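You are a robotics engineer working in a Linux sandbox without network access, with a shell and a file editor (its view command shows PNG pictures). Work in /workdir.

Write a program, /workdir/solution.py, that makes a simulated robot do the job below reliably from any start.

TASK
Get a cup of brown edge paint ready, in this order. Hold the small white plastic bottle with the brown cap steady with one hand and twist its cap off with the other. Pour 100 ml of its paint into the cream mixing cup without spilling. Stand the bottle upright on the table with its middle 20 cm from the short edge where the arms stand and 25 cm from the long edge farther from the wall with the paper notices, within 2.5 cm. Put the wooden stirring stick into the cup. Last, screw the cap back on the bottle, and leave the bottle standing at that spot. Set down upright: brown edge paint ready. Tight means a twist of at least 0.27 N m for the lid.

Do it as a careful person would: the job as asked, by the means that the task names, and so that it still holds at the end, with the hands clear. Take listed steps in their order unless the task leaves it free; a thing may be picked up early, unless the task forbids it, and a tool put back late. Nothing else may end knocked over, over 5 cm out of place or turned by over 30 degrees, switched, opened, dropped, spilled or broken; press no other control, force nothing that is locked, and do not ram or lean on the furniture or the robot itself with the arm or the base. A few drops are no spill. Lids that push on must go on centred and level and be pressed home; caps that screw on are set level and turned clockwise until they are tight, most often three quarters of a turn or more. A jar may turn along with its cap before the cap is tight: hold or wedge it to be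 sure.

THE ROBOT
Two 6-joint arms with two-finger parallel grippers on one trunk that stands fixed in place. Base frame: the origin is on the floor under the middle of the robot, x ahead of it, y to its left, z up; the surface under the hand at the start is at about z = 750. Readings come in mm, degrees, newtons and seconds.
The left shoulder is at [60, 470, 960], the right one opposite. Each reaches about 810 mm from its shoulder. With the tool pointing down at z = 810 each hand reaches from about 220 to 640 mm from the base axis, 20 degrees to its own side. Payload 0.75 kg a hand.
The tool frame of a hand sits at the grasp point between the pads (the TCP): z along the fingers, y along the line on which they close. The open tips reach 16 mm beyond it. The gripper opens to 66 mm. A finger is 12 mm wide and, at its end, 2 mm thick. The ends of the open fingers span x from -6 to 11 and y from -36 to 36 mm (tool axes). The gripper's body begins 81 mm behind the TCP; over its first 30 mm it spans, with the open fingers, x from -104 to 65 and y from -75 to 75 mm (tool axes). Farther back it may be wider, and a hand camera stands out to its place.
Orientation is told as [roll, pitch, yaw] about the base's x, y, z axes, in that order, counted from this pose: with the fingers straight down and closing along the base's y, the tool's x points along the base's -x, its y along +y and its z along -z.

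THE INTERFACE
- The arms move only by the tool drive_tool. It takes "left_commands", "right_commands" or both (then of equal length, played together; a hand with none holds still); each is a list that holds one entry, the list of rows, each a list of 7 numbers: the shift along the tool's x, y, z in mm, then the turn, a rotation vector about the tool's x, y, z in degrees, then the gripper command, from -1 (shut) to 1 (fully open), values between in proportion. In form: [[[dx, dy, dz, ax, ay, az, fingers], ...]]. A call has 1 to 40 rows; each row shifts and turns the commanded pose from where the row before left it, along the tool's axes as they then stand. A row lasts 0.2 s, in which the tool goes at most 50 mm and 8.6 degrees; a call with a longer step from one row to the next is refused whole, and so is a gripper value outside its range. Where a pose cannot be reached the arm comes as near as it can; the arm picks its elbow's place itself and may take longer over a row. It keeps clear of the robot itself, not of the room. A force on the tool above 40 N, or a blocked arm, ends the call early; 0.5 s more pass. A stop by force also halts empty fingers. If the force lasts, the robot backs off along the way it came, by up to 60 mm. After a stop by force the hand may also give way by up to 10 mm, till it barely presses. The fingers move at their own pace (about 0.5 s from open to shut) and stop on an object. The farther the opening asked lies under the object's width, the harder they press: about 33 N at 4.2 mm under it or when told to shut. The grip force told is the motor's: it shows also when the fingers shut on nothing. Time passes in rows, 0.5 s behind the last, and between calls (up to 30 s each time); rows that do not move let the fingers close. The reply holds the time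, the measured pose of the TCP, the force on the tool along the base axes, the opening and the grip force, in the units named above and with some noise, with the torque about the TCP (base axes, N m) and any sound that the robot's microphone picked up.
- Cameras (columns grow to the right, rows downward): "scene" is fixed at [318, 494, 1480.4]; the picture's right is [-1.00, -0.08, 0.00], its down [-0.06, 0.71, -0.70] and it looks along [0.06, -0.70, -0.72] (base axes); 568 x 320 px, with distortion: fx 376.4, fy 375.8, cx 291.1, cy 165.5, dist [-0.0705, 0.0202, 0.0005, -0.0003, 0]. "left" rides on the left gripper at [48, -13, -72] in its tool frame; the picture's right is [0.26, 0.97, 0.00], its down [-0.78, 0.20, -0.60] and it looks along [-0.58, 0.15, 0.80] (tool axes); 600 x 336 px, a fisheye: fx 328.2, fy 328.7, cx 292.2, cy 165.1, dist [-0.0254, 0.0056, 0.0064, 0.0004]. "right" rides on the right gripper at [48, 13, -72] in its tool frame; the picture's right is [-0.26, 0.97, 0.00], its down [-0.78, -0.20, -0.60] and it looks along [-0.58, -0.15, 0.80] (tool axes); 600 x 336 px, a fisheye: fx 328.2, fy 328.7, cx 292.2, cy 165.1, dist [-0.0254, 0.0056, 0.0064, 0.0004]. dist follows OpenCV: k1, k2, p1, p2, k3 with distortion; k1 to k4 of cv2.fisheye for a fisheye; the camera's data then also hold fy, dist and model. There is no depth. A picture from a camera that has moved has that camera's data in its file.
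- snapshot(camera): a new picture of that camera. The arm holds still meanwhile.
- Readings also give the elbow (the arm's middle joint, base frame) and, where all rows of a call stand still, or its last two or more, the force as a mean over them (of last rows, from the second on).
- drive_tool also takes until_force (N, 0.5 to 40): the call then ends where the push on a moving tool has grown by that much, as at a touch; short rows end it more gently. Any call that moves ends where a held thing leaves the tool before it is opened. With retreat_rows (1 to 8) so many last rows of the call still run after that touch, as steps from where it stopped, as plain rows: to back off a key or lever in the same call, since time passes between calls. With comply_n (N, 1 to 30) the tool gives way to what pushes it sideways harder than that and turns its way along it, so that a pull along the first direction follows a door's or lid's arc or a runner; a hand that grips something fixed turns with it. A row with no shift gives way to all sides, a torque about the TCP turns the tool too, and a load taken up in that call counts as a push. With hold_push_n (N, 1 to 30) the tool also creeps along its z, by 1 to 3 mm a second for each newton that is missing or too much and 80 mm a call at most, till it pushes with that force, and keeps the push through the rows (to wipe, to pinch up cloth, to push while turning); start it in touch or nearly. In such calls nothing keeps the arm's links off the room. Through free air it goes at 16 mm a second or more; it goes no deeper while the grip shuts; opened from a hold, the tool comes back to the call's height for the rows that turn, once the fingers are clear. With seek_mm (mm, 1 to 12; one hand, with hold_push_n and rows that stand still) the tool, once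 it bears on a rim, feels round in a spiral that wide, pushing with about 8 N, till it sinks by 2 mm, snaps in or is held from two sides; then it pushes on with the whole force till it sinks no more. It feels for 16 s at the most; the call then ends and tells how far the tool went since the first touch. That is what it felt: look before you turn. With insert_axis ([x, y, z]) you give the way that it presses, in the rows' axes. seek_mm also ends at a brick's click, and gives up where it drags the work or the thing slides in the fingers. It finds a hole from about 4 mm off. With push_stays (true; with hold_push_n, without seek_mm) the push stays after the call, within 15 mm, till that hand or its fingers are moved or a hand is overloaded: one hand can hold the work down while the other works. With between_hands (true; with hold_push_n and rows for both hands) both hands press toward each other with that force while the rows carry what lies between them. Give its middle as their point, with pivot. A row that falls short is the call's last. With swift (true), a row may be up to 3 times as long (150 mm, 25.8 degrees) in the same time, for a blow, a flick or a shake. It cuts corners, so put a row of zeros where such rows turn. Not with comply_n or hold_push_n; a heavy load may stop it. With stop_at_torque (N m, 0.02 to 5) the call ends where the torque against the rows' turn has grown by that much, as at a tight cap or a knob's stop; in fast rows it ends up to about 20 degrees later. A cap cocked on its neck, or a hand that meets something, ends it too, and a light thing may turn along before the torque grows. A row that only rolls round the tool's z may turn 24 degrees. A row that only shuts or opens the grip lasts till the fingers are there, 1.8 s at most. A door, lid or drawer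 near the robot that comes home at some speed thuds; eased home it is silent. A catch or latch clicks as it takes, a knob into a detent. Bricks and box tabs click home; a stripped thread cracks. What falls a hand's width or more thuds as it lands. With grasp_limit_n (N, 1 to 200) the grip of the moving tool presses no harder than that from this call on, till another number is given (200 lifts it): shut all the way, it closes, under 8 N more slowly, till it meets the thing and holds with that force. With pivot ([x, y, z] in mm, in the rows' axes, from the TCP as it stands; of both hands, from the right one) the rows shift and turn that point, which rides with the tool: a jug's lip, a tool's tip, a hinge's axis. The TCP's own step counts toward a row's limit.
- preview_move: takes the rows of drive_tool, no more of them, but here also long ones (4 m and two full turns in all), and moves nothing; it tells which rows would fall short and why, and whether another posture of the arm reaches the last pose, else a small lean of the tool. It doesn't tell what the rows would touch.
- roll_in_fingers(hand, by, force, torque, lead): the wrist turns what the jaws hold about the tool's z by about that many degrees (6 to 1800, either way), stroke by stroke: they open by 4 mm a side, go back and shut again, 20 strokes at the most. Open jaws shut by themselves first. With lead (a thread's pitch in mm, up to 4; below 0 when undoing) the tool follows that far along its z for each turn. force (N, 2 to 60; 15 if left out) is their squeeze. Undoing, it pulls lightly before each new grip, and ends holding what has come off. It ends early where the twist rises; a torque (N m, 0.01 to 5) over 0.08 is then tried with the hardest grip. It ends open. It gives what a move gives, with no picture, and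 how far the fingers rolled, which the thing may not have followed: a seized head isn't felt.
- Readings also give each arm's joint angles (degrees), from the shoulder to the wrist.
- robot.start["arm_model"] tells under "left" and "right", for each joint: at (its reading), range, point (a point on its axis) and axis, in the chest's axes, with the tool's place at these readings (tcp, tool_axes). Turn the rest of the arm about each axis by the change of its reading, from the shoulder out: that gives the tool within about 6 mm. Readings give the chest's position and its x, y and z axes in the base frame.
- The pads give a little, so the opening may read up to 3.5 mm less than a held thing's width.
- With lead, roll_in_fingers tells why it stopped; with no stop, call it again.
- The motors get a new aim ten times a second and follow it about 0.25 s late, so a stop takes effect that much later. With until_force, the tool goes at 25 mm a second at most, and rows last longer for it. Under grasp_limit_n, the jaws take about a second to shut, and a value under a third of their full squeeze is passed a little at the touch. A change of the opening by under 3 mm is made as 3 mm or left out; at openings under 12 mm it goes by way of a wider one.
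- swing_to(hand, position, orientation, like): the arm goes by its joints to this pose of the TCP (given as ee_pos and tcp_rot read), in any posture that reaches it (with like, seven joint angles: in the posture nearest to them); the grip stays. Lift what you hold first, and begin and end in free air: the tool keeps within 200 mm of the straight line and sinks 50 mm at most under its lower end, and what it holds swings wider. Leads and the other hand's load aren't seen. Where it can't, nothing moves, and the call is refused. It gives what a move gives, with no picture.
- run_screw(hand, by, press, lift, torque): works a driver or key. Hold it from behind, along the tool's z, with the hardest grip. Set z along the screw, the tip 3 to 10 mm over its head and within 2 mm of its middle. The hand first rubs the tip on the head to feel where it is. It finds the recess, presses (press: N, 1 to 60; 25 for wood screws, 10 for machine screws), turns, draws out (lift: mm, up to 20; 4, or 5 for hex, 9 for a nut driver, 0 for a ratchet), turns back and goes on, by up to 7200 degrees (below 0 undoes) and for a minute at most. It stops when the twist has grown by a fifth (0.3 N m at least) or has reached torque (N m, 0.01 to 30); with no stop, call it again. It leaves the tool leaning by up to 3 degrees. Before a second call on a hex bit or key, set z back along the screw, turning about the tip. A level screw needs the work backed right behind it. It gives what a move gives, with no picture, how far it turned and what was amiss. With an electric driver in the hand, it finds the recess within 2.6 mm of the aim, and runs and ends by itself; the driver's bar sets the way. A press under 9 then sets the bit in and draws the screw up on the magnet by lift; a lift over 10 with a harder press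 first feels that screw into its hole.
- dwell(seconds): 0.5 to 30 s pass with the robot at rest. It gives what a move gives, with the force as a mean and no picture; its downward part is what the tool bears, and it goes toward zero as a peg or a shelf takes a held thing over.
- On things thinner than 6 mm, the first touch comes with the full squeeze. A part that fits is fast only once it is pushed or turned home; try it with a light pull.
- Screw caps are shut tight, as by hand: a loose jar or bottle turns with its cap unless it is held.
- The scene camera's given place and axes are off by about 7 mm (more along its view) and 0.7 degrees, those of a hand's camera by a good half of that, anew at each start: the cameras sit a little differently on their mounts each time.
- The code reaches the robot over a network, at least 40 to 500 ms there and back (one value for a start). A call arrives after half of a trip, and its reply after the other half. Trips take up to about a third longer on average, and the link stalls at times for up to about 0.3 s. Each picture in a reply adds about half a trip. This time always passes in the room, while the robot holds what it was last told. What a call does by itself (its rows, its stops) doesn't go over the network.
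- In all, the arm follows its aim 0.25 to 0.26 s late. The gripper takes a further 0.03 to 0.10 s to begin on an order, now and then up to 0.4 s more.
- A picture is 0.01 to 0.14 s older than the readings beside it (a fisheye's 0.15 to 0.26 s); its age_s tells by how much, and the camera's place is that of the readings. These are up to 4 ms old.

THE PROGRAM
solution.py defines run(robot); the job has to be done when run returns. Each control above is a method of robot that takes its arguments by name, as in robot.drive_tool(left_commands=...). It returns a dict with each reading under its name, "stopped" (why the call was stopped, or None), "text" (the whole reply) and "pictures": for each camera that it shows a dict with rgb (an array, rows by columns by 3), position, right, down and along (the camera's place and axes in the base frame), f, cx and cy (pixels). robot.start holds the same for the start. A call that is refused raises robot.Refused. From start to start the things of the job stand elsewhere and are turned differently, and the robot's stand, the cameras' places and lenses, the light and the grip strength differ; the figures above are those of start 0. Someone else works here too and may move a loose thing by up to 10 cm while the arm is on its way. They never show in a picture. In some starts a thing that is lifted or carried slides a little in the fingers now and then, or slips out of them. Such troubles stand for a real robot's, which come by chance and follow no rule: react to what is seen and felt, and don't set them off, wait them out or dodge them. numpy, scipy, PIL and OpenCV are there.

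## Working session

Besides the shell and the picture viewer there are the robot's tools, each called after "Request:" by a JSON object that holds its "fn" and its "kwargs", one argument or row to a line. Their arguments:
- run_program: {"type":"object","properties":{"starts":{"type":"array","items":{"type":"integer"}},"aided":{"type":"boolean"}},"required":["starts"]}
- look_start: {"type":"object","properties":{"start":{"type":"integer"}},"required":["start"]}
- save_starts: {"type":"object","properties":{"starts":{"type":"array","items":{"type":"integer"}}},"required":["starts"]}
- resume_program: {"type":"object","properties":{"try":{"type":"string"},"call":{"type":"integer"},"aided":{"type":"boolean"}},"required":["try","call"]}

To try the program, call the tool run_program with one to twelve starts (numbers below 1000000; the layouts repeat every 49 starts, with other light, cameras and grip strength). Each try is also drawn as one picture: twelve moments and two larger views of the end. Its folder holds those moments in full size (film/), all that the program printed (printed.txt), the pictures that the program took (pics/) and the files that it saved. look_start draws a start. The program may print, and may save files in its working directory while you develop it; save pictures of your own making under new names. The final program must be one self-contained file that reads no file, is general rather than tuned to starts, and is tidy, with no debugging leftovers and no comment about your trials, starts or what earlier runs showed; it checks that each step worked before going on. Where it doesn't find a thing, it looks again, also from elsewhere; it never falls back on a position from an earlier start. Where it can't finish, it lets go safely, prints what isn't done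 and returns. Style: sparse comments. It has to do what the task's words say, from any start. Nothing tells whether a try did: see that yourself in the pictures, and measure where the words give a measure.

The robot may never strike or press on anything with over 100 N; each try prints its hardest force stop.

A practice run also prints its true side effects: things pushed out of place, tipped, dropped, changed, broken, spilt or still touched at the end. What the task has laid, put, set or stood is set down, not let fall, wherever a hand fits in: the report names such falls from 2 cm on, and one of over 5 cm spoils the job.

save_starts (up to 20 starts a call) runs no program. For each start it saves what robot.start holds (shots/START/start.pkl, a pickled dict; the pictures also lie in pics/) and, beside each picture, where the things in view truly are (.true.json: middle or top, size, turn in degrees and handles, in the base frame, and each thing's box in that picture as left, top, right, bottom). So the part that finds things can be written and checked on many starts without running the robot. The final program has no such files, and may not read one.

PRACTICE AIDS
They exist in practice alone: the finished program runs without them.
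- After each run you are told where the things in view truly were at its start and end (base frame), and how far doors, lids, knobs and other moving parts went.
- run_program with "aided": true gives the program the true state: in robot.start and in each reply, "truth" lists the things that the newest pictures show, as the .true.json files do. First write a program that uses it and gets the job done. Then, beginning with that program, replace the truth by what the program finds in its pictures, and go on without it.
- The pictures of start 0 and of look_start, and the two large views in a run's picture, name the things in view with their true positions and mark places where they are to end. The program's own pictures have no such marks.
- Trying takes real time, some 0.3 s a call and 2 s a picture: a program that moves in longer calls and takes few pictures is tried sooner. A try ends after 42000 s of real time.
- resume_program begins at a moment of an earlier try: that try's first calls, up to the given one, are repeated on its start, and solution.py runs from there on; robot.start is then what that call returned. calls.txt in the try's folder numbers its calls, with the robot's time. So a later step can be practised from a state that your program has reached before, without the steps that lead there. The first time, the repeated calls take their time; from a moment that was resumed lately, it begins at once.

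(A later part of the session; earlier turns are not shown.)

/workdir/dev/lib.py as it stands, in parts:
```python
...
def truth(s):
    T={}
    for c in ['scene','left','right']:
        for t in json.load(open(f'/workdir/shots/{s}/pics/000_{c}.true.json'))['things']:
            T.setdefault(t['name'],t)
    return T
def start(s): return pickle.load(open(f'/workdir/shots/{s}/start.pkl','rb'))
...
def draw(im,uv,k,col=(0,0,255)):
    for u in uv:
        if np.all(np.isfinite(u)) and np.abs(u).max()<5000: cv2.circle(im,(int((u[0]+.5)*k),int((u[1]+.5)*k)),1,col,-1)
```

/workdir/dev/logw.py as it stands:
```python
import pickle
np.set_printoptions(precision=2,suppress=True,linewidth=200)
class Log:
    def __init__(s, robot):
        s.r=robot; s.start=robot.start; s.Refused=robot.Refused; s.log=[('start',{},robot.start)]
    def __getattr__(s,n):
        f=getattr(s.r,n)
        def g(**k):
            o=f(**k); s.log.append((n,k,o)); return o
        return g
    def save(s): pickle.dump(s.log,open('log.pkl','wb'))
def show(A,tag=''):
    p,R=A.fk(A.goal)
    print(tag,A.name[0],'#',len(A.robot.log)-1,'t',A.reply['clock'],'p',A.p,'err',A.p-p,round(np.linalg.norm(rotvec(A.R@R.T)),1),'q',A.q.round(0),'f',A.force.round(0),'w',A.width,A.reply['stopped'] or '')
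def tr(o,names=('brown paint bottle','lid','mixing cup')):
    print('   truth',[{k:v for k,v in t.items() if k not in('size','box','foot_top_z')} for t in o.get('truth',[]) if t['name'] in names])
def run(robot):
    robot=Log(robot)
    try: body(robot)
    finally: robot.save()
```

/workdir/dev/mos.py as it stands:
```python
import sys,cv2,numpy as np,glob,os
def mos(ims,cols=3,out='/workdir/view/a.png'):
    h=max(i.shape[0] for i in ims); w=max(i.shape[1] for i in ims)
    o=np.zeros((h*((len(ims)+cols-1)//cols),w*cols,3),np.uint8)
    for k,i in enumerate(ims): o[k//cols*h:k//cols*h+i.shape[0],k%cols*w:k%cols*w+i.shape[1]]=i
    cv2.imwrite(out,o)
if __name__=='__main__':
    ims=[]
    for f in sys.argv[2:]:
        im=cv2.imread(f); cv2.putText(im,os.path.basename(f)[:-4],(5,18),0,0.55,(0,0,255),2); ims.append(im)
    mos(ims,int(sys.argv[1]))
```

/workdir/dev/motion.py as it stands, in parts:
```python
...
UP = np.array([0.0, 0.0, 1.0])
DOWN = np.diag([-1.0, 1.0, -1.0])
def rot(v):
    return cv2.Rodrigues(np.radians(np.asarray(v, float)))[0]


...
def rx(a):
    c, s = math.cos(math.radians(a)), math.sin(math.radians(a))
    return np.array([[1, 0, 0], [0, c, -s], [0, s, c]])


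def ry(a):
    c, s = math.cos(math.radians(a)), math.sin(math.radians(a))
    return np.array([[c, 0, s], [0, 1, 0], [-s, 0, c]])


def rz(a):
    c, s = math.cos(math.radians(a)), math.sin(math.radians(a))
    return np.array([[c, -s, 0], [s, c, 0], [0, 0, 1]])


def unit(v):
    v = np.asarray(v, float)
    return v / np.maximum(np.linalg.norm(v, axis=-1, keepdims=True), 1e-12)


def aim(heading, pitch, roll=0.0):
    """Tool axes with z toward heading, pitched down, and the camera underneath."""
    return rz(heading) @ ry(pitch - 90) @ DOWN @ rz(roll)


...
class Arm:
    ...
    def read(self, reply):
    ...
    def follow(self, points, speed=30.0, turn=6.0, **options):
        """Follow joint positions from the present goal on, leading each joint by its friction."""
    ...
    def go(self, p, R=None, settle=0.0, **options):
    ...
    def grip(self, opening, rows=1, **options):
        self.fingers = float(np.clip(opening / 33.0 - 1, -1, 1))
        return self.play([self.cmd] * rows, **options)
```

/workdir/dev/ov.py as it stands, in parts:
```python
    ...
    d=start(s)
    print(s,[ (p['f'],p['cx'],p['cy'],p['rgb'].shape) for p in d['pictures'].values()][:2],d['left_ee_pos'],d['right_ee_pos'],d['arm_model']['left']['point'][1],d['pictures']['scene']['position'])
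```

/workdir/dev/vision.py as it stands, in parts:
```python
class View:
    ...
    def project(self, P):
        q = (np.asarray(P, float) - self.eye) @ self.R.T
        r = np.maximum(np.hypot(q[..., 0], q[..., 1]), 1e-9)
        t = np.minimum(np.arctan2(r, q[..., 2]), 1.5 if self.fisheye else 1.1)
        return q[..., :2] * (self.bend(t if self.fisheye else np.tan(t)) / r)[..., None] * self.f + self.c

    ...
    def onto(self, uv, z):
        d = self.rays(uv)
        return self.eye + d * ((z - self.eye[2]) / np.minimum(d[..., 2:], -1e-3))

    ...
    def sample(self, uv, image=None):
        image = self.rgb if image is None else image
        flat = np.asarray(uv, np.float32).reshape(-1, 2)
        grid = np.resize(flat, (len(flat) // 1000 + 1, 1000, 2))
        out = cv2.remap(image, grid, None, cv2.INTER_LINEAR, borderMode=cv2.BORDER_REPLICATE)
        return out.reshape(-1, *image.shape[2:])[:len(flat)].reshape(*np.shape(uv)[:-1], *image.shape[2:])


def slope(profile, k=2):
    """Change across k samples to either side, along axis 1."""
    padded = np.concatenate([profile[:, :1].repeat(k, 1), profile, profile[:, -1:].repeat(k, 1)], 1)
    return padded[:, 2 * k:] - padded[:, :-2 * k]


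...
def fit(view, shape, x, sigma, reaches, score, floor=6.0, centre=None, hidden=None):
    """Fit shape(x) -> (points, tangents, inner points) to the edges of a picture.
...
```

```bash
cd /workdir; cat > dev/fing.py <<'E'
import sys; sys.path.insert(0,'/workdir/dev')
exec(open('/workdir/dev/motion.py').read()+open('/workdir/dev/vision.py').read())
import pickle
from lib import start,draw
from mos import mos
np.set_printoptions(precision=3,suppress=True,linewidth=200)
def toolview(o,n):
    r=o[n+'_tcp_rot']; R=rz(r[2])@ry(r[1])@rx(r[0])@DOWN; p=np.array(o[n+'_ee_pos']); q=dict(o['pictures'][n])
    q['position']=R.T@(q['position']-p)
    for k in('right','down','along'): q[k]=R.T@q[k]
    return q
S=[start(s) for s in range(60)]
V=[(n,View(toolview(o,n))) for o in S for n in('left','right')]
def segs(m):
    A=np.array([m[0],33,m[1]]);B=np.array([m[2],33,m[3]]);C=np.array([m[4],33,-35]);D=np.array([m[5],m[6],14]);E=np.array([m[7],m[8],-20])
    return [(A+(B-A)*.12,A+(B-A)*.88,8),(B+(C-B)*.05,C,20),(D,E,20)]
def model(m):
    P=[];T=[];I=[]
    for s in(1,-1):
        for a,b,n in segs(m):
            P.append(np.linspace(a,b,n)*[1,s,1]); T.append(np.tile(unit(b-a)*[1,s,1],(n,1))); I.append(np.tile([0,33*s,0],(n,1)))
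    return np.vstack(P),np.vstack(T),np.vstack(I)
def mv(P,x,eye): return (P-eye-x[:3])@rot(x[3:])+eye
def score(p): return 60*slope(np.log(p.mean(-1)+15))
def calib(v,m):
    P,T,I=model(m); uv=v.project(P); n=unit(v.project(P+.1*T)-uv)[:,::-1]*[1,-1]; n*=np.sign(((uv-v.project(I))*n).sum(1))[:,None]
    g=cv2.GaussianBlur(np.log(v.rgb.mean(-1)+15),(0,0),1.2)
    G=np.stack(np.meshgrid(*[np.arange(-8,8.1,1)]*3),-1).reshape(-1,3); G=G[np.linalg.norm(G,axis=1)<9]
    u=v.project(P[None]-G[:,None]); sc=np.clip(v.sample(u+2*n,g)-v.sample(u-2*n,g),-.1,.4).mean(1)
    x=np.r_[G[sc.argmax()],0,0,0]
    return fit(v,lambda x:(mv(P,x,v.eye),T,mv(I,x,v.eye)),x,[8,8,8,.8,.8,.8],(6,4,2,2),score,centre=np.zeros(6))
m=np.array([4,16,-6,16,-18.,4.5,35.5,12,46])
for it in range(4):
    X=[];D=[]
    for n,v in V:
        x,ok,seen=calib(v,m); X.append(x); D.append((fit.debug[0],fit.debug[1],fit.debug[2]&(abs(fit.debug[3])<(6,3,2,1.5)[it]),ok.sum()/seen.sum()))
    X=np.array(X)
    # joint gauss-newton
    for k in range(4):
        N=9+6*len(V); H=np.zeros((N,N)); g=np.zeros(N); rs=[]
        for i,((n,v),(e,nn,ok,_)) in enumerate(zip(V,D)):
            def res(z):
                P,T,_=model(z[:9]); u=v.project(mv(P,z[9:],v.eye)); t=unit(v.project(mv(P+.1*T,z[9:],v.eye))-u)
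                return ((e-u)[:,0]*t[:,1]-(e-u)[:,1]*t[:,0])[ok]
            z=np.r_[m,X[i]]; r=res(z); J=np.stack([(res(z+.01*d)-r)/.01 for d in np.eye(15)],1); w=1/(1+r*r)
            ix=np.r_[0:9,9+6*i:15+6*i]; H[np.ix_(ix,ix)]+=J.T*w@J; g[ix]-=J.T*w@r; rs+=list(r)
        pr=np.r_[np.full(9,1e-3),np.tile([1/2.5**2]*3+[1/.25**2]*3,len(V))]
        z=np.r_[m,X.ravel()]; g[9:]-=pr[9:]*z[9:]; z+=np.linalg.solve(H+np.diag(pr),g); m=z[:9]; X=z[9:].reshape(-1,6)
    print(m,np.std(rs),np.median(np.abs(rs)),np.sort([d[3] for d in D])[[0,1,2,5,20,60]]); print(' L',X[::2].mean(0),X[::2].std(0),'\n R',X[1::2].mean(0),X[1::2].std(0))
print(X[:2])
ims=[]
for i in np.argsort([d[3] for d in D])[[0,1,2,3,30,60]]:
    v=V[i][1]; im=v.picture['rgb'][:,:,::-1].copy(); draw(im,v.project(mv(model(m)[0],X[i],v.eye)),1); ims.append(im)
mos(ims,3)
E
python3 dev/fing.py
```

```text
[ 120.409 -163.699   -0.964   17.458  -11.678    9.762   33.022   16.959   46.475] 4.9962629836222066 0.24307248147401667 [0.365 0.406 0.417 0.438 0.625 0.719]
 L [-0.117  0.494  0.515  0.17   0.045 -0.176] [3.118 2.488 3.14  0.163 0.149 0.284] 
 R [ 0.11  -0.568 -0.545 -0.141 -0.045  0.092] [2.349 2.595 3.905 0.172 0.138 0.197]
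[ 116.772 -159.447   -0.461   15.963  -10.541   10.298   31.489   17.661   44.44 ] 0.7018056575654851 0.20844245897634528 [0.548 0.576 0.605 0.659 0.709 0.756]
 L [ 0.013  1.296  0.292  0.309  0.046 -0.078] [3.336 2.406 3.933 0.162 0.173 0.219] 
 R [-0.012 -1.156 -0.34  -0.267 -0.047  0.02 ] [2.774 2.202 4.207 0.149 0.134 0.244]
[ 115.562 -160.662   -0.22    16.673  -10.598   10.23    31.645   17.504   45.034] 0.5885299378523574 0.21375223442980176 [0.512 0.628 0.635 0.643 0.671 0.733]
 L [-0.031  1.239  0.466  0.237  0.046 -0.061] [3.351 2.433 4.08  0.166 0.149 0.261] 
 R [ 0.032 -1.011 -0.473 -0.187 -0.046  0.026] [2.822 2.244 4.301 0.142 0.125 0.237]
[ 114.978 -161.254   -0.06    16.937  -10.734   10.14    31.937   17.305   45.672] 0.45510492792960183 0.19334781607604923 [0.5   0.635 0.64  0.651 0.674 0.733]
 L [-0.024  1.105  0.452  0.143  0.046 -0.061] [3.36  2.408 4.022 0.165 0.147 0.25 ] 
 R [ 0.025 -0.893 -0.442 -0.103 -0.046  0.027] [2.829 2.221 4.283 0.141 0.13  0.244]
[[-4.113  0.342  5.095  0.508  0.134 -0.352]
 [ 6.348 -4.011 -4.457  0.126  0.205  0.141]]
```

View /workdir/view/a.png

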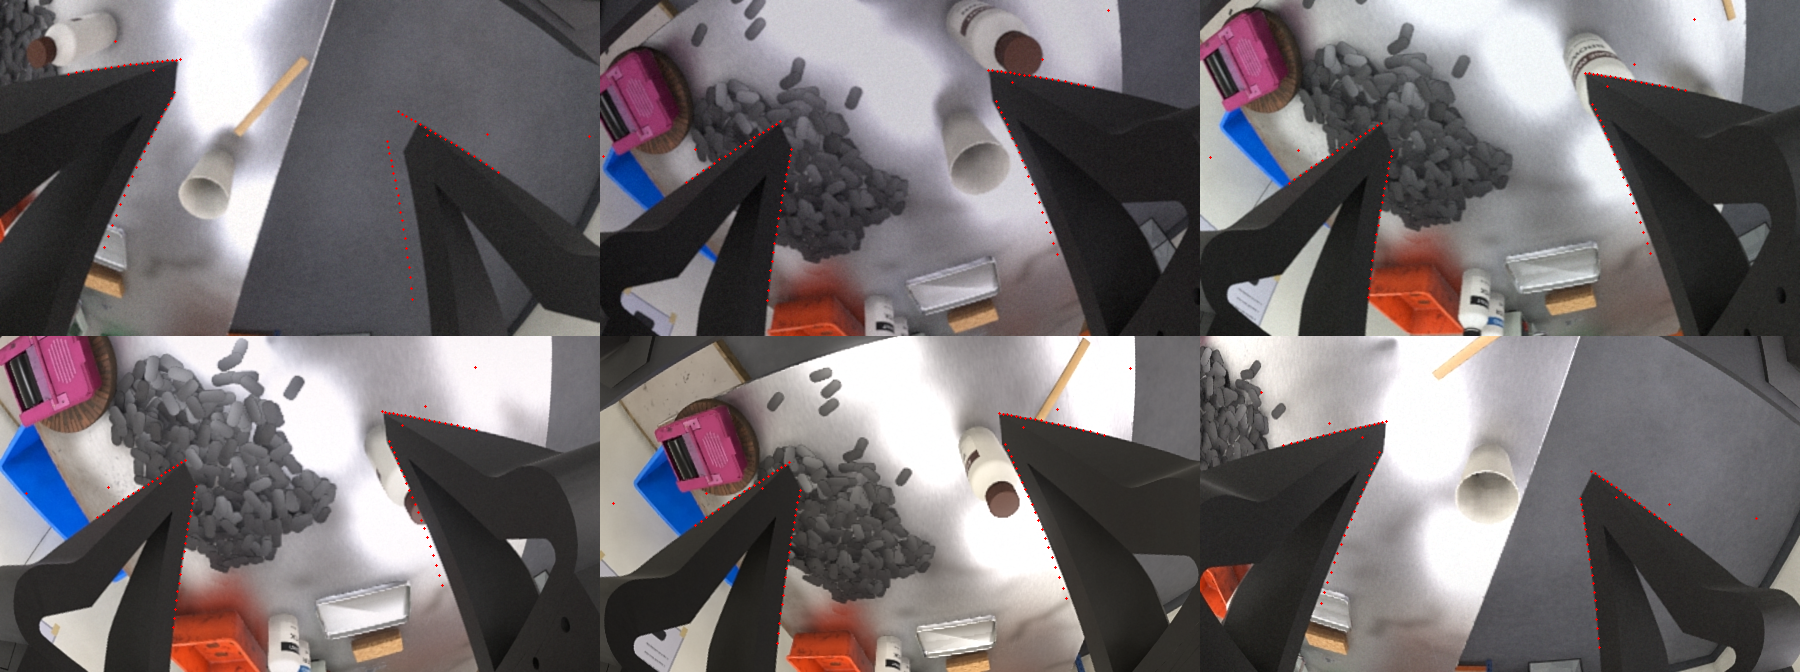

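```bash
cd /workdir; cat dev/motion.py dev/logw.py - > solution.py <<'E'
def body(robot):
    L,R=Arm(robot,'left'),Arm(robot,'right')
    for A,p,h,B in ((R,[450,-130,1000],20,L),(L,[420,30,1000],-25,R)):
        B.follow([np.array([0,0,90,0,90,0.])])
        A.go(p,aim(h,90)); 
        for w in (66,50,34,14,0,66):
            A.grip(w,3); show(A); o=robot.snapshot(camera=A.name)
    print(o.keys())
E
```

```text
(no output)
```

Request:
{"fn": "run_program", "kwargs": {
  "starts": [0,1],
  "aided": true
}}

```text
start 0: the program crashed; ended at 19 s after 15 calls; force stops 0; side effects: none; picture: runs/008_start0/film.png
truly, at the start (base frame, mm): brown paint bottle middle [400.0, -135.0, 824.0], turned -90.0 degrees; mixing cup middle [480.0, -2.0, 795.0], turned -35.0 degrees; steel table top [830.0, -220.0, 750.0], turned -90.0 degrees; stirring stick middle [256.0, 54.0, 752.0], turned 70.0 degrees; lid middle [400.0, -135.0, 893.0], turned -90.0 degrees; leather tab middle [382.0, -270.0, 754.0], turned 33.0 degrees; leather tab middle [419.0, -258.0, 758.0], turned 1.0 degrees; leather tab middle [370.0, -275.0, 752.0], turned 75.0 degrees; leather tab middle [339.0, -272.0, 751.0], turned -40.0 degrees; leather tab middle [347.0, -286.0, 753.0], turned -79.0 degrees; leather tab middle [409.0, -277.0, 757.0], turned 5.0 degrees; leather tab middle [378.0, -317.0, 761.0], turned 74.0 degrees; leather tab middle [399.0, -224.0, 751.0], turned -45.0 degrees; leather tab middle [416.0, -268.0, 756.0], turned -33.0 degrees; leather tab middle [408.0, -299.0, 758.0], turned -36.0 degrees; leather tab middle [365.0, -298.0, 751.0], turned -96.0 degrees
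truly, at the end (base frame, mm): brown paint bottle middle [400.0, -135.0, 824.0], turned -90.0 degrees; mixing cup middle [480.0, -2.0, 795.0], turned -35.0 degrees; steel table top [830.0, -220.0, 750.0], turned -90.0 degrees; stirring stick middle [256.0, 54.0, 752.0], turned 70.0 degrees; pink paint box flap middle [264.0, -452.0, 807.0], turned to -0.0 degrees (shut 0.0, open 115.0); leather tab middle [491.0, -457.0, 764.0], turned 36.0 degrees; leather tab middle [373.0, -446.0, 759.0], turned -12.0 degrees; leather tab middle [360.0, -444.0, 761.0], turned 11.0 degrees; leather tab middle [437.0, -423.0, 758.0], turned -57.0 degrees; leather tab middle [379.0, -419.0, 761.0], turned -36.0 degrees; leather tab middle [422.0, -443.0, 754.0], turned 49.0 degrees; leather tab middle [393.0, -447.0, 754.0], turned -25.0 degrees; leather tab middle [397.0, -402.0, 760.0], turned -30.0 degrees; leather tab middle [384.0, -464.0, 753.0], turned -30.0 degrees; leather tab middle [469.0, -415.0, 760.0], turned -20.0 degrees; leather tab middle [436.0, -416.0, 756.0], turned 25.0 degrees
truly, parts that move: pink paint box flap turns from 0 (shut) to 115 (open) degrees: -0 at the start, -0 to -0 on the way, -0 at the end
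 r # 3 t 7.4 p [ 450.8 -129.3  998.8] err [ 0.8  0.7 -1.2] 0.5 q [41. 35. 50. -0. 96. 21.] f [-19. -16.  -8.] w 66.1 
 r # 5 t 9.0 p [ 451.1 -128.3  996.4] err [ 1.1  1.7 -3.6] 0.4 q [41. 35. 50. -0. 95. 21.] f [4. 3. 4.] w 50.0 
 r # 7 t 10.6 p [ 450.8 -128.9  997.9] err [ 0.8  1.1 -2.1] 0.5 q [41. 35. 50. -0. 95. 21.] f [-8. -7. -3.] w 34.0 
 r # 9 t 12.1 p [ 450.7 -128.5  994.4] err [ 0.7  1.5 -5.6] 0.5 q [41. 35. 50. -0. 95. 21.] f [3. 3. 3.] w 14.0 
 r # 11 t 13.7 p [ 450.1 -128.7  994.2] err [ 0.1  1.3 -5.8] 0.7 q [41. 35. 50. -0. 95. 21.] f [-8. -7. -4.] w 0.0 
 r # 13 t 15.5 p [ 450.1 -128.4  994.4] err [ 0.1  1.6 -5.6] 0.6 q [41. 35. 50. -0. 95. 21.] f [-10.  -9.  -5.] w 66.1 
Traceback (most recent call last):
  File "solution.py", line 214, in run
    try: body(robot)
         ~~~~^^^^^^^
  File "solution.py", line 220, in body
    A.go(p,aim(h,90));
    ~~~~^^^^^^^^^^^^^
  File "solution.py", line 177, in go
    raise Stuck(f"the {self.name} hand cannot reach {np.round(p)}")
<run_path>.Stuck: the left hand cannot reach [ 420   30 1000]

start 1: the program crashed; ended at 23 s after 15 calls; force stops 0; side effects: none; picture: runs/008_start1/film.png
truly, at the start (base frame, mm): brown paint bottle middle [456.0, -69.0, 824.0], turned 9.0 degrees; mixing cup middle [620.0, 62.0, 795.0], turned 121.0 degrees; steel table top [830.0, -220.0, 750.0], turned -90.0 degrees; stirring stick middle [418.0, 0.0, 752.0], turned -5.0 degrees; lid middle [456.0, -69.0, 893.0], turned 8.0 degrees; leather tab middle [339.0, -272.0, 751.0], turned -40.0 degrees; leather tab middle [399.0, -224.0, 751.0], turned -45.0 degrees; leather tab middle [347.0, -286.0, 753.0], turned -79.0 degrees; leather tab middle [382.0, -270.0, 754.0], turned 33.0 degrees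; leather tab middle [370.0, -275.0, 752.0], turned 75.0 degrees; leather tab middle [419.0, -258.0, 758.0], turned 1.0 degrees; leather tab middle [246.0, -286.0, 751.0], turned -66.0 degrees; leather tab middle [270.0, -297.0, 751.0], turned -68.0 degrees; leather tab middle [409.0, -277.0, 757.0], turned 5.0 degrees; leather tab middle [416.0, -268.0, 756.0], turned -33.0 degrees; leather tab middle [378.0, -317.0, 761.0], turned 74.0 degrees
truly, at the end (base frame, mm): brown paint bottle middle [456.0, -69.0, 824.0], turned 9.0 degrees; mixing cup middle [620.0, 62.0, 795.0], turned 121.0 degrees; stirring stick middle [418.0, 0.0, 752.0], turned -5.0 degrees; pink paint box flap middle [264.0, -452.0, 807.0], turned to -0.0 degrees (shut 0.0, open 115.0); leather tab middle [491.0, -457.0, 764.0], turned 36.0 degrees; leather tab middle [373.0, -446.0, 759.0], turned -12.0 degrees; leather tab middle [437.0, -423.0, 758.0], turned -58.0 degrees; leather tab middle [360.0, -444.0, 761.0], turned 11.0 degrees; leather tab middle [379.0, -419.0, 761.0], turned -36.0 degrees; leather tab middle [422.0, -443.0, 754.0], turned 49.0 degrees; leather tab middle [393.0, -447.0, 754.0], turned -25.0 degrees; leather tab middle [397.0, -402.0, 760.0], turned -30.0 degrees; leather tab middle [384.0, -464.0, 753.0], turned -30.0 degrees; leather tab middle [460.0, -457.0, 754.0], turned 63.0 degrees; leather tab middle [492.0, -463.0, 760.0], turned 22.0 degrees; leather tab middle [469.0, -415.0, 760.0], turned -20.0 degrees
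truly, parts that move: pink paint box flap turns from 0 (shut) to 115 (open) degrees: -0 at the start, -0 to -0 on the way, -0 at the end
 r # 3 t 7.7 p [ 448.7 -129.7 1000. ] err [-1.3  0.3  0. ] 0.3 q [41. 34. 51. -0. 95. 22.] f [-19. -15.  -7.] w 66.0 
 r # 5 t 9.7 p [ 449.  -129.6  999.8] err [-1.   0.4 -0.2] 0.3 q [41. 34. 51.  0. 95. 21.] f [-19. -15.  -7.] w 50.0 
 r # 7 t 11.7 p [ 449.4 -130.4  999.4] err [-0.6 -0.4 -0.6] 0.4 q [41. 34. 51.  0. 95. 21.] f [-19. -16.  -7.] w 34.0 
 r # 9 t 13.7 p [ 449.9 -130.1  999.2] err [-0.1 -0.1 -0.8] 0.2 q [41. 34. 51.  0. 95. 21.] f [-5. -4.  1.] w 14.0 
 r # 11 t 15.7 p [ 449.2 -130.5  999.1] err [-0.8 -0.5 -0.9] 0.4 q [41. 34. 51.  0. 95. 21.] f [-10.  -8.  -2.] w 0.0 
 r # 13 t 18.4 p [ 449.7 -130.9  999. ] err [-0.3 -0.9 -1. ] 0.4 q [41. 34. 51.  0. 95. 21.] f [1. 0. 1.] w 65.8 
Traceback (most recent call last):
  File "solution.py", line 214, in run
    try: body(robot)
         ~~~~^^^^^^^
  File "solution.py", line 220, in body
    A.go(p,aim(h,90));
    ~~~~^^^^^^^^^^^^^
  File "solution.py", line 177, in go
    raise Stuck(f"the {self.name} hand cannot reach {np.round(p)}")
<run_path>.Stuck: the left hand cannot reach [ 420   30 1000]
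```

```bash
cd /workdir; python3 dev/mos.py 3 $(ls runs/008_start0/pics/*right.png | tail -6| head -5) $(ls runs/008_start1/pics/*right.png | tail -3| head -1)
```

```text
(no output)
```

View /workdir/view/a.png

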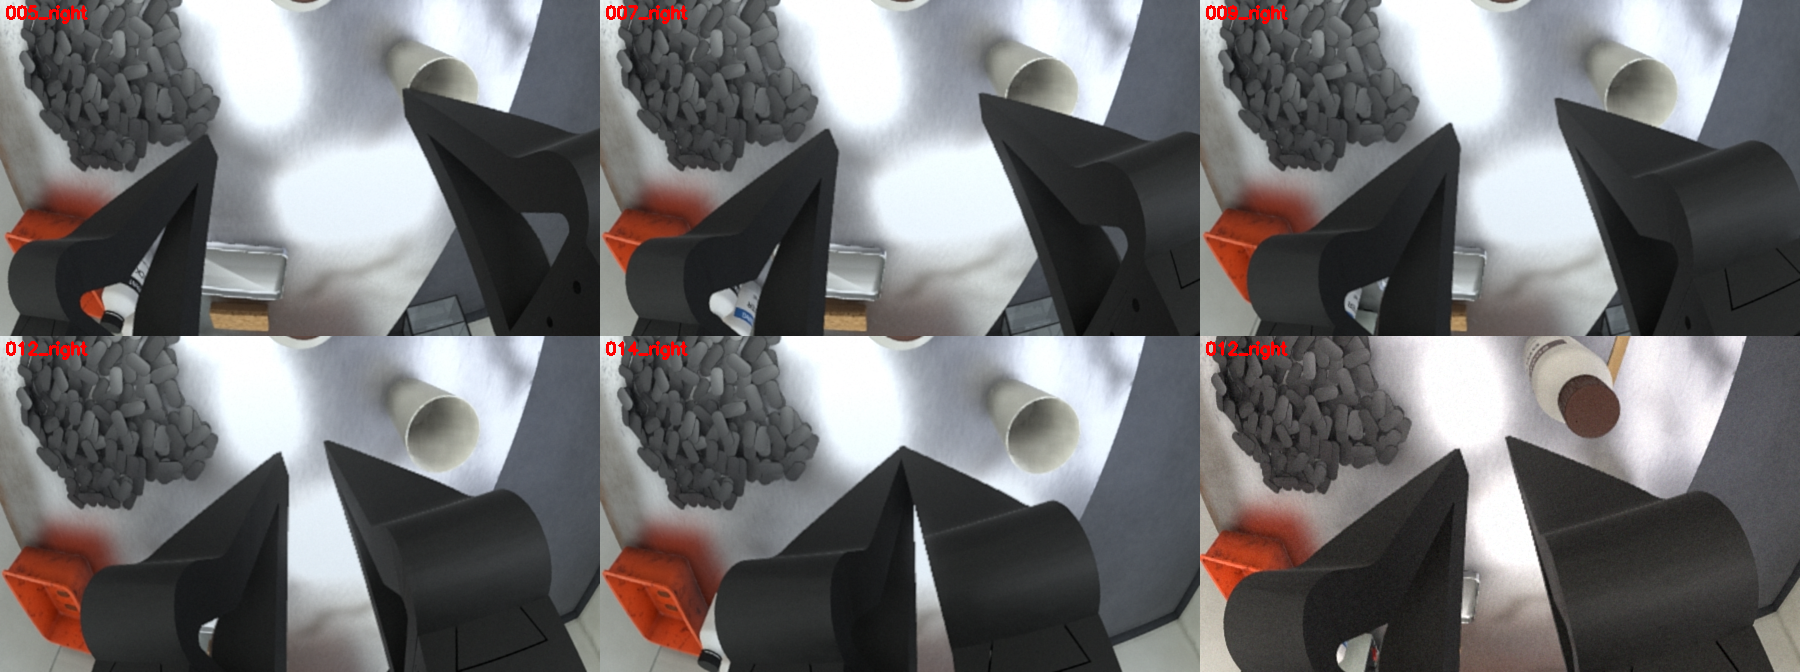

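```bash
cd /workdir; cat > dev/fing.py <<'E'
import sys; sys.path.insert(0,'/workdir/dev')
exec(open('/workdir/dev/motion.py').read()+open('/workdir/dev/vision.py').read())
import pickle
from lib import start,draw
from mos import mos
np.set_printoptions(precision=3,suppress=True,linewidth=200)
def toolview(p,n):
    q=dict(p); s=1 if n=='right' else -1
    q.update(position=np.array([48.2,12.8*s,-72.5]),right=np.array([-.256*s,.9667,0]),down=np.array([-.7759,-.2054*s,-.5965]),along=np.array([-.5766,-.1527*s,.8026]))
    return q
S=[start(s) for s in range(60)]
V=[[(View(toolview(o['pictures'][n],n)),66.05)] for o in S for n in('left','right')]
for s in(0,1):
    log=pickle.load(open(f'/workdir/runs/008_start{s}/log.pkl','rb'))
    for i,(n,k,o) in enumerate(log):
        if n=='snapshot' and log[i-1][2]['right_grip_width']>20: V[2*s+1].append((View(toolview(o['pictures']['right'],'right')),log[i-1][2]['right_grip_width']))
def segs(m):
    A,B,C,D,E=m.reshape(5,3)
    return [(A+(B-A)*.15,A+(B-A)*.85,8),(B+(C-B)*.05,C,20),(D,E,20)]
def model(m,w):
    P=[];T=[];I=[]
    for s in(1,-1):
        for a,b,n in segs(m):
            P.append((np.linspace(a,b,n)+[0,w/2,0])*[1,s,1]); T.append(np.tile(unit(b-a)*[1,s,1],(n,1))); I.append(np.tile([3,(w/2+3)*s,0],(n,1)))
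    return np.vstack(P),np.vstack(T),np.vstack(I)
def mv(P,x,eye): return (P-eye-x[:3])@rot(x[3:])+eye
def score(p): return 60*slope(np.log(p.mean(-1)+15))
def calib(v,w,m,x=None):
    P,T,I=model(m,w); uv=v.project(P); n=unit(v.project(P+.1*T)-uv)[:,::-1]*[1,-1]; n*=np.sign(((uv-v.project(I))*n).sum(1))[:,None]
    if x is None:
        g=cv2.GaussianBlur(np.log(v.rgb.mean(-1)+15),(0,0),1.2)
        G=np.stack(np.meshgrid(*[np.arange(-12,12.1,1.2)]*3),-1).reshape(-1,3); G=G[np.linalg.norm(G,axis=1)<13]
        u=v.project(P[None]-G[:,None]); sc=np.clip(v.sample(u+2*n,g)-v.sample(u-2*n,g),-.1,.4).mean(1)
        x=np.r_[G[sc.argmax()],0,0,0]
    return fit(v,lambda x:(mv(P,x,v.eye),T,mv(I,x,v.eye)),x,[8,8,8,.8,.8,.8],(6,4,3,3),score,centre=np.zeros(6))
m=np.array([9,0,16, 0,0,16, -11,4,-35, 9.5,1.5,14, 17,13,-20.]); m0=m.copy(); M=len(m)
for it in range(5):
    X=[];D=[]
    for vs in V:
        d=[];x=None
        for v,w in vs:
            x,ok,seen=calib(v,w,m,x); d.append((fit.debug[0],fit.debug[1],fit.debug[2]&(abs(fit.debug[3])<(6,3,2,1.5,1.5)[it]),ok.sum()/seen.sum()))
        X.append(x);D.append(d)
    X=np.array(X)
    for k in range(3):
        N=M+6*len(V); H=np.zeros((N,N)); g=np.zeros(N); rs=[]
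        for i in range(len(V)):
          for (v,w),(e,nn,ok,_) in zip(V[i],D[i]):
            def res(z):
                P,T,_=model(z[:M],w); u=v.project(mv(P,z[M:],v.eye)); t=unit(v.project(mv(P+.1*T,z[M:],v.eye))-u)
                return ((e-u)[:,0]*t[:,1]-(e-u)[:,1]*t[:,0])[ok]
            z=np.r_[m,X[i]]; r=res(z); J=np.stack([(res(z+.01*d)-r)/.01 for d in np.eye(M+6)],1); wt=1/(1+r*r)*(3 if len(V[i])>1 else 1)
            ix=np.r_[0:M,M+6*i:M+6+6*i]; H[np.ix_(ix,ix)]+=J.T*wt@J; g[ix]-=J.T*wt@r; rs+=list(r)
        pm=np.full(M,1e-2); pm[[0,3,8,11,14]]=1e3; pm[3]=1e-2; pm[0]=1e-2
        pr=np.r_[pm,np.tile([1/3**2]*3+[1/.3**2]*3,len(V))]
        z=np.r_[m,X.ravel()]; g-=pr*(z-np.r_[m0,0*X.ravel()]); z+=np.linalg.solve(H+np.diag(pr),g); m=z[:M]; X=z[M:].reshape(-1,6)
        # keep ends of tip on the long edges
    print(m.reshape(5,3).tolist().__repr__()[:0],m,np.std(rs),np.median(np.abs(rs)),np.sort([d[0][3] for d in D])[[0,1,2,5,20,60]]); print(' L',X[::2].mean(0),X[::2].std(0),'\n R',X[1::2].mean(0),X[1::2].std(0))
print(X[:4],np.abs(X).max(0))
ims=[]
for i,j in [(i,0) for i in np.argsort([d[0][3] for d in D])[[0,1,2,3,60]]]+[(1,3)]:
    v,w=V[i][j]; im=v.picture['rgb'][:,:,::-1].copy(); draw(im,v.project(mv(model(m,w)[0],X[i],v.eye)),1); ims.append(im)
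mos(ims,3)
E
python3 dev/fing.py
```

```text
 [  9.742   0.907  19.929  -1.225   0.221  18.159 -17.526   4.354 -34.999   8.575   3.597  13.999  15.524  17.895 -19.998] 0.9911460649661611 0.2337138850246543 [0.396 0.438 0.438 0.458 0.469 0.521]
 L [ 0.068  0.062  0.13  -0.038 -0.004 -0.087] [3.788 2.439 4.572 0.15  0.128 0.21 ] 
 R [-0.054 -0.011 -0.334  0.098  0.003 -0.026] [2.994 2.384 4.598 0.225 0.162 0.219]
 [ -6.583   0.004  14.649  -1.575   0.206  16.237 -19.712   5.115 -35.      8.771   3.29   14.     15.649  17.795 -20.   ] 0.3971706400252528 0.14661715357712543 [0.708 0.719 0.747 0.771 0.792 0.833]
 L [ 0.109  0.146 -0.033 -0.05   0.031 -0.077] [3.811 2.431 4.717 0.202 0.158 0.22 ] 
 R [-0.067 -0.123 -0.013  0.005 -0.031 -0.005] [3.08  2.365 4.736 0.186 0.139 0.222]
 [  5.917  -1.317  12.295  -1.977   0.322  15.162 -19.828   5.169 -35.      8.718   3.457  14.     15.573  18.031 -20.   ] 0.2677542387125357 0.12706779348975106 [0.719 0.726 0.74  0.75  0.792 0.823]
 L [ 0.111  0.174 -0.052 -0.034  0.034 -0.059] [3.812 2.44  4.686 0.194 0.16  0.225] 
 R [-0.085 -0.095  0.059  0.029 -0.033 -0.01 ] [3.079 2.384 4.702 0.16  0.136 0.227]
 [ 16.171  -0.996  14.074  -1.547   0.194  16.258 -19.789   5.15  -35.      8.766   3.271  14.     15.634  17.802 -20.   ] 0.22877042687382934 0.13148437727757875 [0.76  0.768 0.811 0.823 0.844 0.885]
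 L [ 0.1    0.16  -0.032 -0.035  0.028 -0.075] [3.805 2.448 4.698 0.204 0.159 0.223] 
 R [-0.092 -0.113  0.009 -0.004 -0.029  0.002] [3.075 2.395 4.73  0.171 0.133 0.227]
 [  5.328   0.167  16.419  -1.559   0.228  16.482 -19.837   5.18  -35.      8.765   3.31   14.     15.651  17.782 -20.   ] 0.23468037365500904 0.131349394420713 [0.811 0.823 0.833 0.844 0.875 0.906]
 L [ 0.105  0.151 -0.011 -0.023  0.027 -0.08 ] [3.806 2.448 4.719 0.201 0.161 0.225] 
 R [-0.08  -0.085 -0.002  0.013 -0.027  0.004] [3.076 2.39  4.735 0.171 0.139 0.226]
[[-3.966 -0.233  4.852  0.424  0.314 -0.227]
 [ 7.08  -3.281 -4.588  0.068  0.049  0.074]
 [-4.203  2.488  1.312  0.143 -0.149 -0.075]
 [ 1.466  1.702  1.607  0.285 -0.046 -0.153]] [10.528  6.765 12.367  0.575  0.519  0.667]
```

View /workdir/view/a.png

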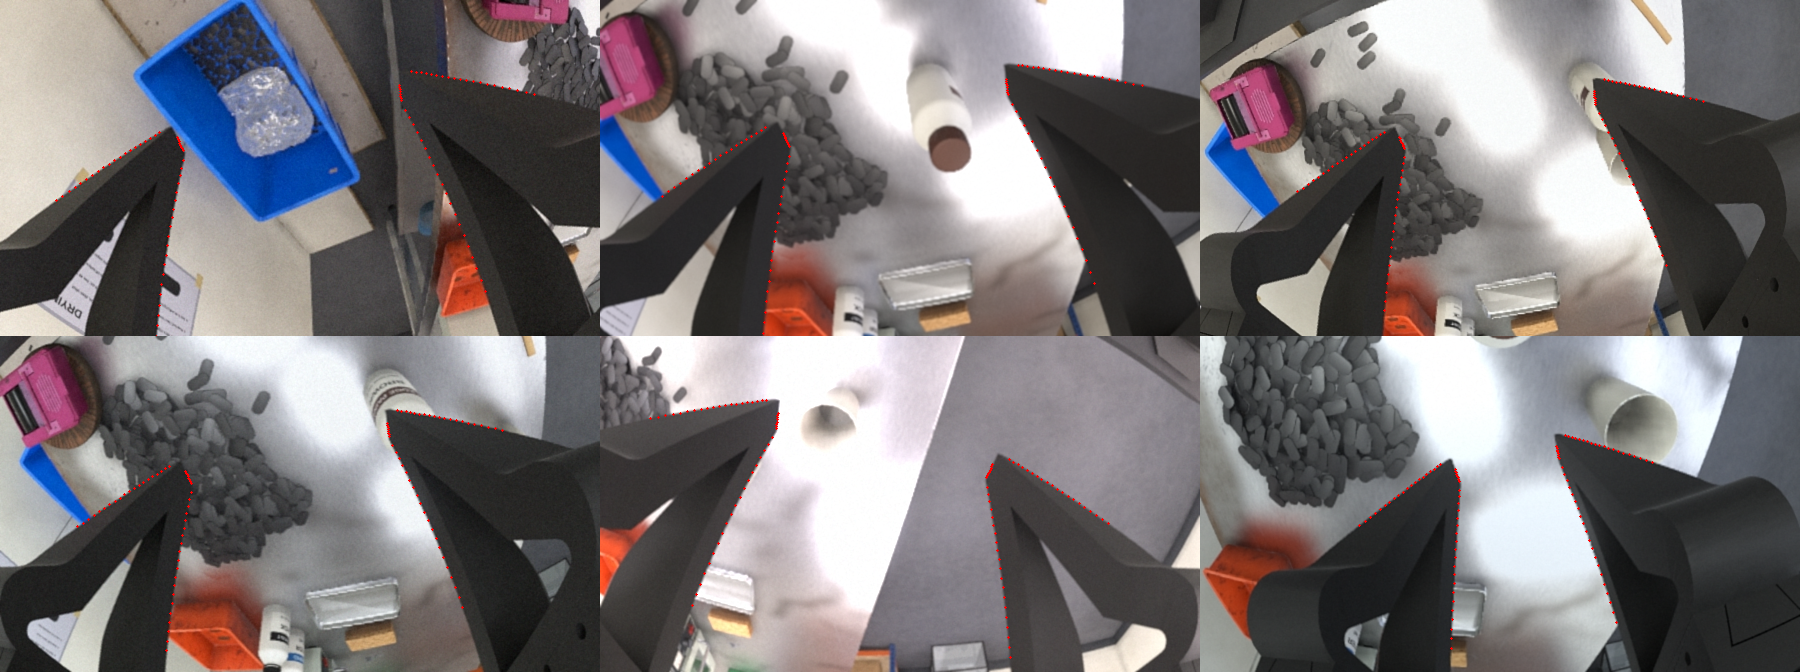

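```bash
cd /workdir; cat > dev/shapes.py <<'E'


def across(axis):
    a = unit(np.cross(axis, [1.0, 0, 0] if abs(axis[0]) < 0.8 else [0, 1.0, 0]))
    return a, np.cross(axis, a)


def lean(axis, x):
    a, b = across(axis)
    return unit(axis + math.radians(x[0]) * a + math.radians(x[1]) * b)


def join(*parts):
    return tuple(np.concatenate(p) for p in zip(*parts))


class Lathe:
    """Outlines of a round thing as seen from eye; heights count from origin along axis."""

    def __init__(self, origin, axis, eye):
        self.origin, self.axis = np.asarray(origin, float), np.asarray(axis, float)
        self.high = (eye - self.origin) @ self.axis
        flat = eye - self.origin - self.high * self.axis
        self.off = np.linalg.norm(flat)
        self.near = flat / max(self.off, 1e-6)
        self.side = np.cross(self.axis, self.near)

    def spoke(self, angle):
        return np.cos(angle)[:, None] * self.near + np.sin(angle)[:, None] * self.side

    def limb(self, r, h, flare=0.0):
        return math.acos(np.clip((r + flare * (self.high - h)) / max(self.off, 1e-6), -0.995, 0.995))

    def arc(self, r, h, first, last, n):
        angle = first + (last - first) * (np.arange(n) + 0.5) / n
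        middle = self.origin + h * self.axis
        return middle + r * self.spoke(angle), self.spoke(angle + np.pi / 2), np.tile(middle, (n, 1))

    def near_arc(self, r, h, n, share=1.0):
        return self.arc(r, h, -share * self.limb(r, h), share * self.limb(r, h), n)

    def far_arc(self, r, h, n):
        return self.arc(r, h, self.limb(r, h), 2 * np.pi - self.limb(r, h), n)

    def walls(self, r0, h0, r1, h1, n):
        flare = (r1 - r0) / (h1 - h0)
        spoke = self.spoke(self.limb(r0, h0, flare) * np.repeat([1, -1], n))
        t = np.tile((np.arange(n) + 0.5) / n, 2)[:, None]
        middle = self.origin + (h0 + t * (h1 - h0)) * self.axis
        return middle + (r0 + t * (r1 - r0)) * spoke, self.axis + flare * spoke, middle


FINGER_EDGES = (((6.5, 0.2, 16.4), (-0.4, 0.2, 16.5), 8), ((-2.5, 0.47, 13.9), (-19.84, 5.18, -35), 20),
                ((8.77, 3.31, 14), (15.65, 17.78, -20), 20))


def finger_outline(width):
    return join(*[((np.linspace(a, b, n) + [0, width / 2, 0]) * [1, s, 1], np.tile(unit(np.subtract(b, a)) * [1, s, 1], (n, 1)),
                   np.tile([3, s * (width / 2 + 3), 0], (n, 1))) for s in (1, -1) for a, b, n in FINGER_EDGES])


def calibrate_mount(picture, p, R, width):
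    """Where a hand camera truly sits, from the edges of the fingers: its shift, its turn and the share of edges met."""
    view = View(picture)
    P, T, inner = finger_outline(width)
    P, T, inner = P @ R.T + p, T @ R.T, inner @ R.T + p
    uv = view.project(P)
    normal = unit(view.project(P + 0.1 * T) - uv)[:, ::-1] * [1, -1]
    normal *= 2 * np.sign(((uv - view.project(inner)) * normal).sum(1))[:, None]
    grey = cv2.GaussianBlur(np.log(view.rgb.mean(-1) + 15), (0, 0), 1.2)
    grid = np.stack(np.meshgrid(*[np.arange(-15, 15.1, 1.25)] * 3), -1).reshape(-1, 3)
    grid = grid[np.linalg.norm(grid, axis=1) < 16]
    uv = view.project(P - grid[:, None])
    best = np.clip(view.sample(uv + normal, grey) - view.sample(uv - normal, grey), -0.1, 0.4).mean(1).argmax()

    def shape(x):
        return (P - view.eye - x[:3]) @ rot(x[3:]) + view.eye, T, (inner - view.eye - x[:3]) @ rot(x[3:]) + view.eye

    x, met, seen = fit(view, shape, [*grid[best], 0, 0, 0], [10, 10, 10, 0.8, 0.8, 0.8], (6, 4, 3, 3),
                       lambda c: 60 * slope(np.log(c.mean(-1) + 15)), centre=np.zeros(6))
    return view.R @ x[:3], -view.R @ x[3:], met.sum() / max(seen.sum(), 1)
E
cat > dev/env.py <<'E'
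import sys; sys.path.insert(0,'/workdir/dev')
exec(''.join(open(f'/workdir/dev/{n}.py').read() for n in PARTS))
import pickle,glob
from lib import start,draw,truth
from mos import mos
np.set_printoptions(precision=2,suppress=True,linewidth=200)
def pose(o,n):
    r=o[n+'_tcp_rot']; return np.array(o[n+'_ee_pos']),rz(r[2])@ry(r[1])@rx(r[0])@DOWN
def views(run):
    log=pickle.load(open(glob.glob(f'/workdir/runs/{run}*/log.pkl')[0],'rb')); st=log[0][2]
    cal={n:calibrate_mount(st['pictures'][n],*pose(st,n),st[n+'_grip_width'])[:2] for n in('left','right')}; cal['scene']=((0,0,0),(0,0,0))
    out=[]; last=st
    for i,(n,k,o) in enumerate(log):
        if 'left_ee_pos' in o: last=o
        if n=='snapshot':
            c=k['camera']; v=View(o['pictures'][c],*cal[c]); v.i=i; v.cam=c; v.last=last; v.truth={t['name']:t for t in o.get('truth',[])}; out.append(v)
    return out
def zoom(v,pts,c=None,half=75,k=4,extra=None,txt=''):
    c=np.nanmean(pts,0) if c is None else c; x0=np.round(c-half).astype(int)
    im=cv2.warpAffine(v.picture['rgb'][:,:,::-1].copy(),np.array([[k,0,-(x0[0]-.5)*k-.5],[0,k,-(x0[1]-.5)*k-.5]],float),(int(2*half*k),)*2,flags=cv2.INTER_CUBIC)
    draw(im,pts-x0,k)
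    if extra is not None: draw(im,extra-x0,k,(0,255,0))
    cv2.putText(im,txt,(4,16),0,.5,(255,0,0),2)
    return im
E
cat > dev/t2.py <<'E'
PARTS=['motion','vision','shapes']; exec(open('/workdir/dev/env.py').read())
def colour(p): return np.linalg.norm(slope(p),axis=-1)/1.7
ims=[]
for v in views('005')+views('007'):
    if v.cam=='scene': continue
    p,R=pose(v.last,v.cam); print(v.i,v.cam,(v.picture['position']-p)@R,end=' ')
    if v.cam=='left': print(); continue
    c=np.array(v.truth['lid']['centre'])
    rgb=v.rgb; m=((rgb[...,0]-rgb[...,1])/(rgb.sum(-1)+30)>.04)&(rgb.max(-1)<150)
    n,l,st,ce=cv2.connectedComponentsWithStats(m.astype(np.uint8)); k=np.argmin(np.linalg.norm(ce-v.project(c),axis=1)+1e3*(st[:,4]<300)+1e3*(st[:,4]>2e4))
    c0=v.onto(ce[k],893)
    def shape(x):
        L=Lathe(x[:3],lean(UP,x[3:5]),v.eye)
        return join(L.far_arc(17,8,40),L.walls(17,-8,17,6,5),L.near_arc(17,-8-x[5],20))
    x,met,seen=fit(v,shape,[*c0,0,0,0],[20,20,20,.1,.1,3],(8,5,3,2,2),colour)
    print(x,x[:3]-c,met.mean(),(x[:3]-p)@R)
    ims.append(zoom(v,fit.debug[4],half=70,k=3,txt=str(v.i)))
mos(ims[-8:],4)
E
python3 dev/t2.py
```

```text
28 right [ 47.79  13.09 -72.33] [ 407.05 -135.05  888.5     0.      0.      0.76] [ 7.05 -0.05 -4.5 ] 1.0 [ -6.93  -2.87 164.52]
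30 right [ 47.96  13.04 -71.63] [ 404.54 -134.33  887.18    0.      0.      1.38] [ 4.54  0.67 -5.82] 1.0 [ -2.64  -2.36 106.93]
32 right [ 47.74  12.9  -71.56] [ 403.09 -134.01  887.76    0.      0.      1.67] [ 3.09  0.99 -5.24] 0.9428571428571428 [-2.48 -1.03 70.77]
34 right [ 47.96  12.69 -71.67] [ 402.38 -133.61  888.84    0.      0.      2.11] [ 2.38  1.39 -4.16] 0.8714285714285714 [-0.72 -0.12 45.17]
37 right [ 47.81  13.31 -72.21] [ 404.36 -134.38  887.79    0.      0.      0.75] [ 4.36  0.62 -5.21] 1.0 [-7.26  2.17 99.95]
39 right [ 48.03  12.58 -72.46] [ 404.83 -134.18  889.77    0.      0.01    1.94] [ 4.83  0.82 -3.23] 0.9857142857142858 [-2.51 -5.32 97.74]
41 right [ 48.48  12.44 -71.98] [ 405.09 -133.69  889.68   -0.      0.01    3.09] [ 5.09  1.31 -3.32] 1.0 [  2.13  -5.98 101.32]
45 left [ 47.52 -13.28 -72.28] 
47 left [ 47.74 -13.08 -71.75] 
49 left [ 47.58 -13.1  -71.8 ] 
51 left [ 47.43 -13.04 -72.13] 
8 left [ 47.88 -13.61 -72.93] 
11 left [ 47.48 -13.62 -72.59] 
13 left [ 47.76 -13.43 -72.35] 
15 left [ 47.44 -13.16 -72.64] 
21 right [ 47.82  13.17 -72.51] [ 414.39 -131.98  891.21    0.01    0.      1.14] [ 5.39  0.02 -2.79] 0.9714285714285714 [-11.87  -7.04 129.02]
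28 right [ 47.95  13.1  -72.66] [ 410.75 -130.8   892.78    0.      0.      1.66] [ 1.75  2.2  -1.22] 0.9 [-10.23  -4.48  38.61]
29 left [ 47.73 -13.67 -72.49] 
31 right [ 47.83  12.92 -72.33] [ 409.41 -130.86  891.86    0.      0.      1.68] [ 0.41  2.14 -2.14] 0.8428571428571429 [-9.47 -3.74 10.96]
32 left [ 47.85 -13.61 -72.55] 
35 right [ 48.44  12.55 -72.36] [ 407.69 -134.2   895.24   -0.      0.      0.91] [ 4.69  5.8  -0.76] 0.15714285714285714 [ 0.6   1.46 12.19]
36 left [ 47.64 -13.22 -72.45] 
```

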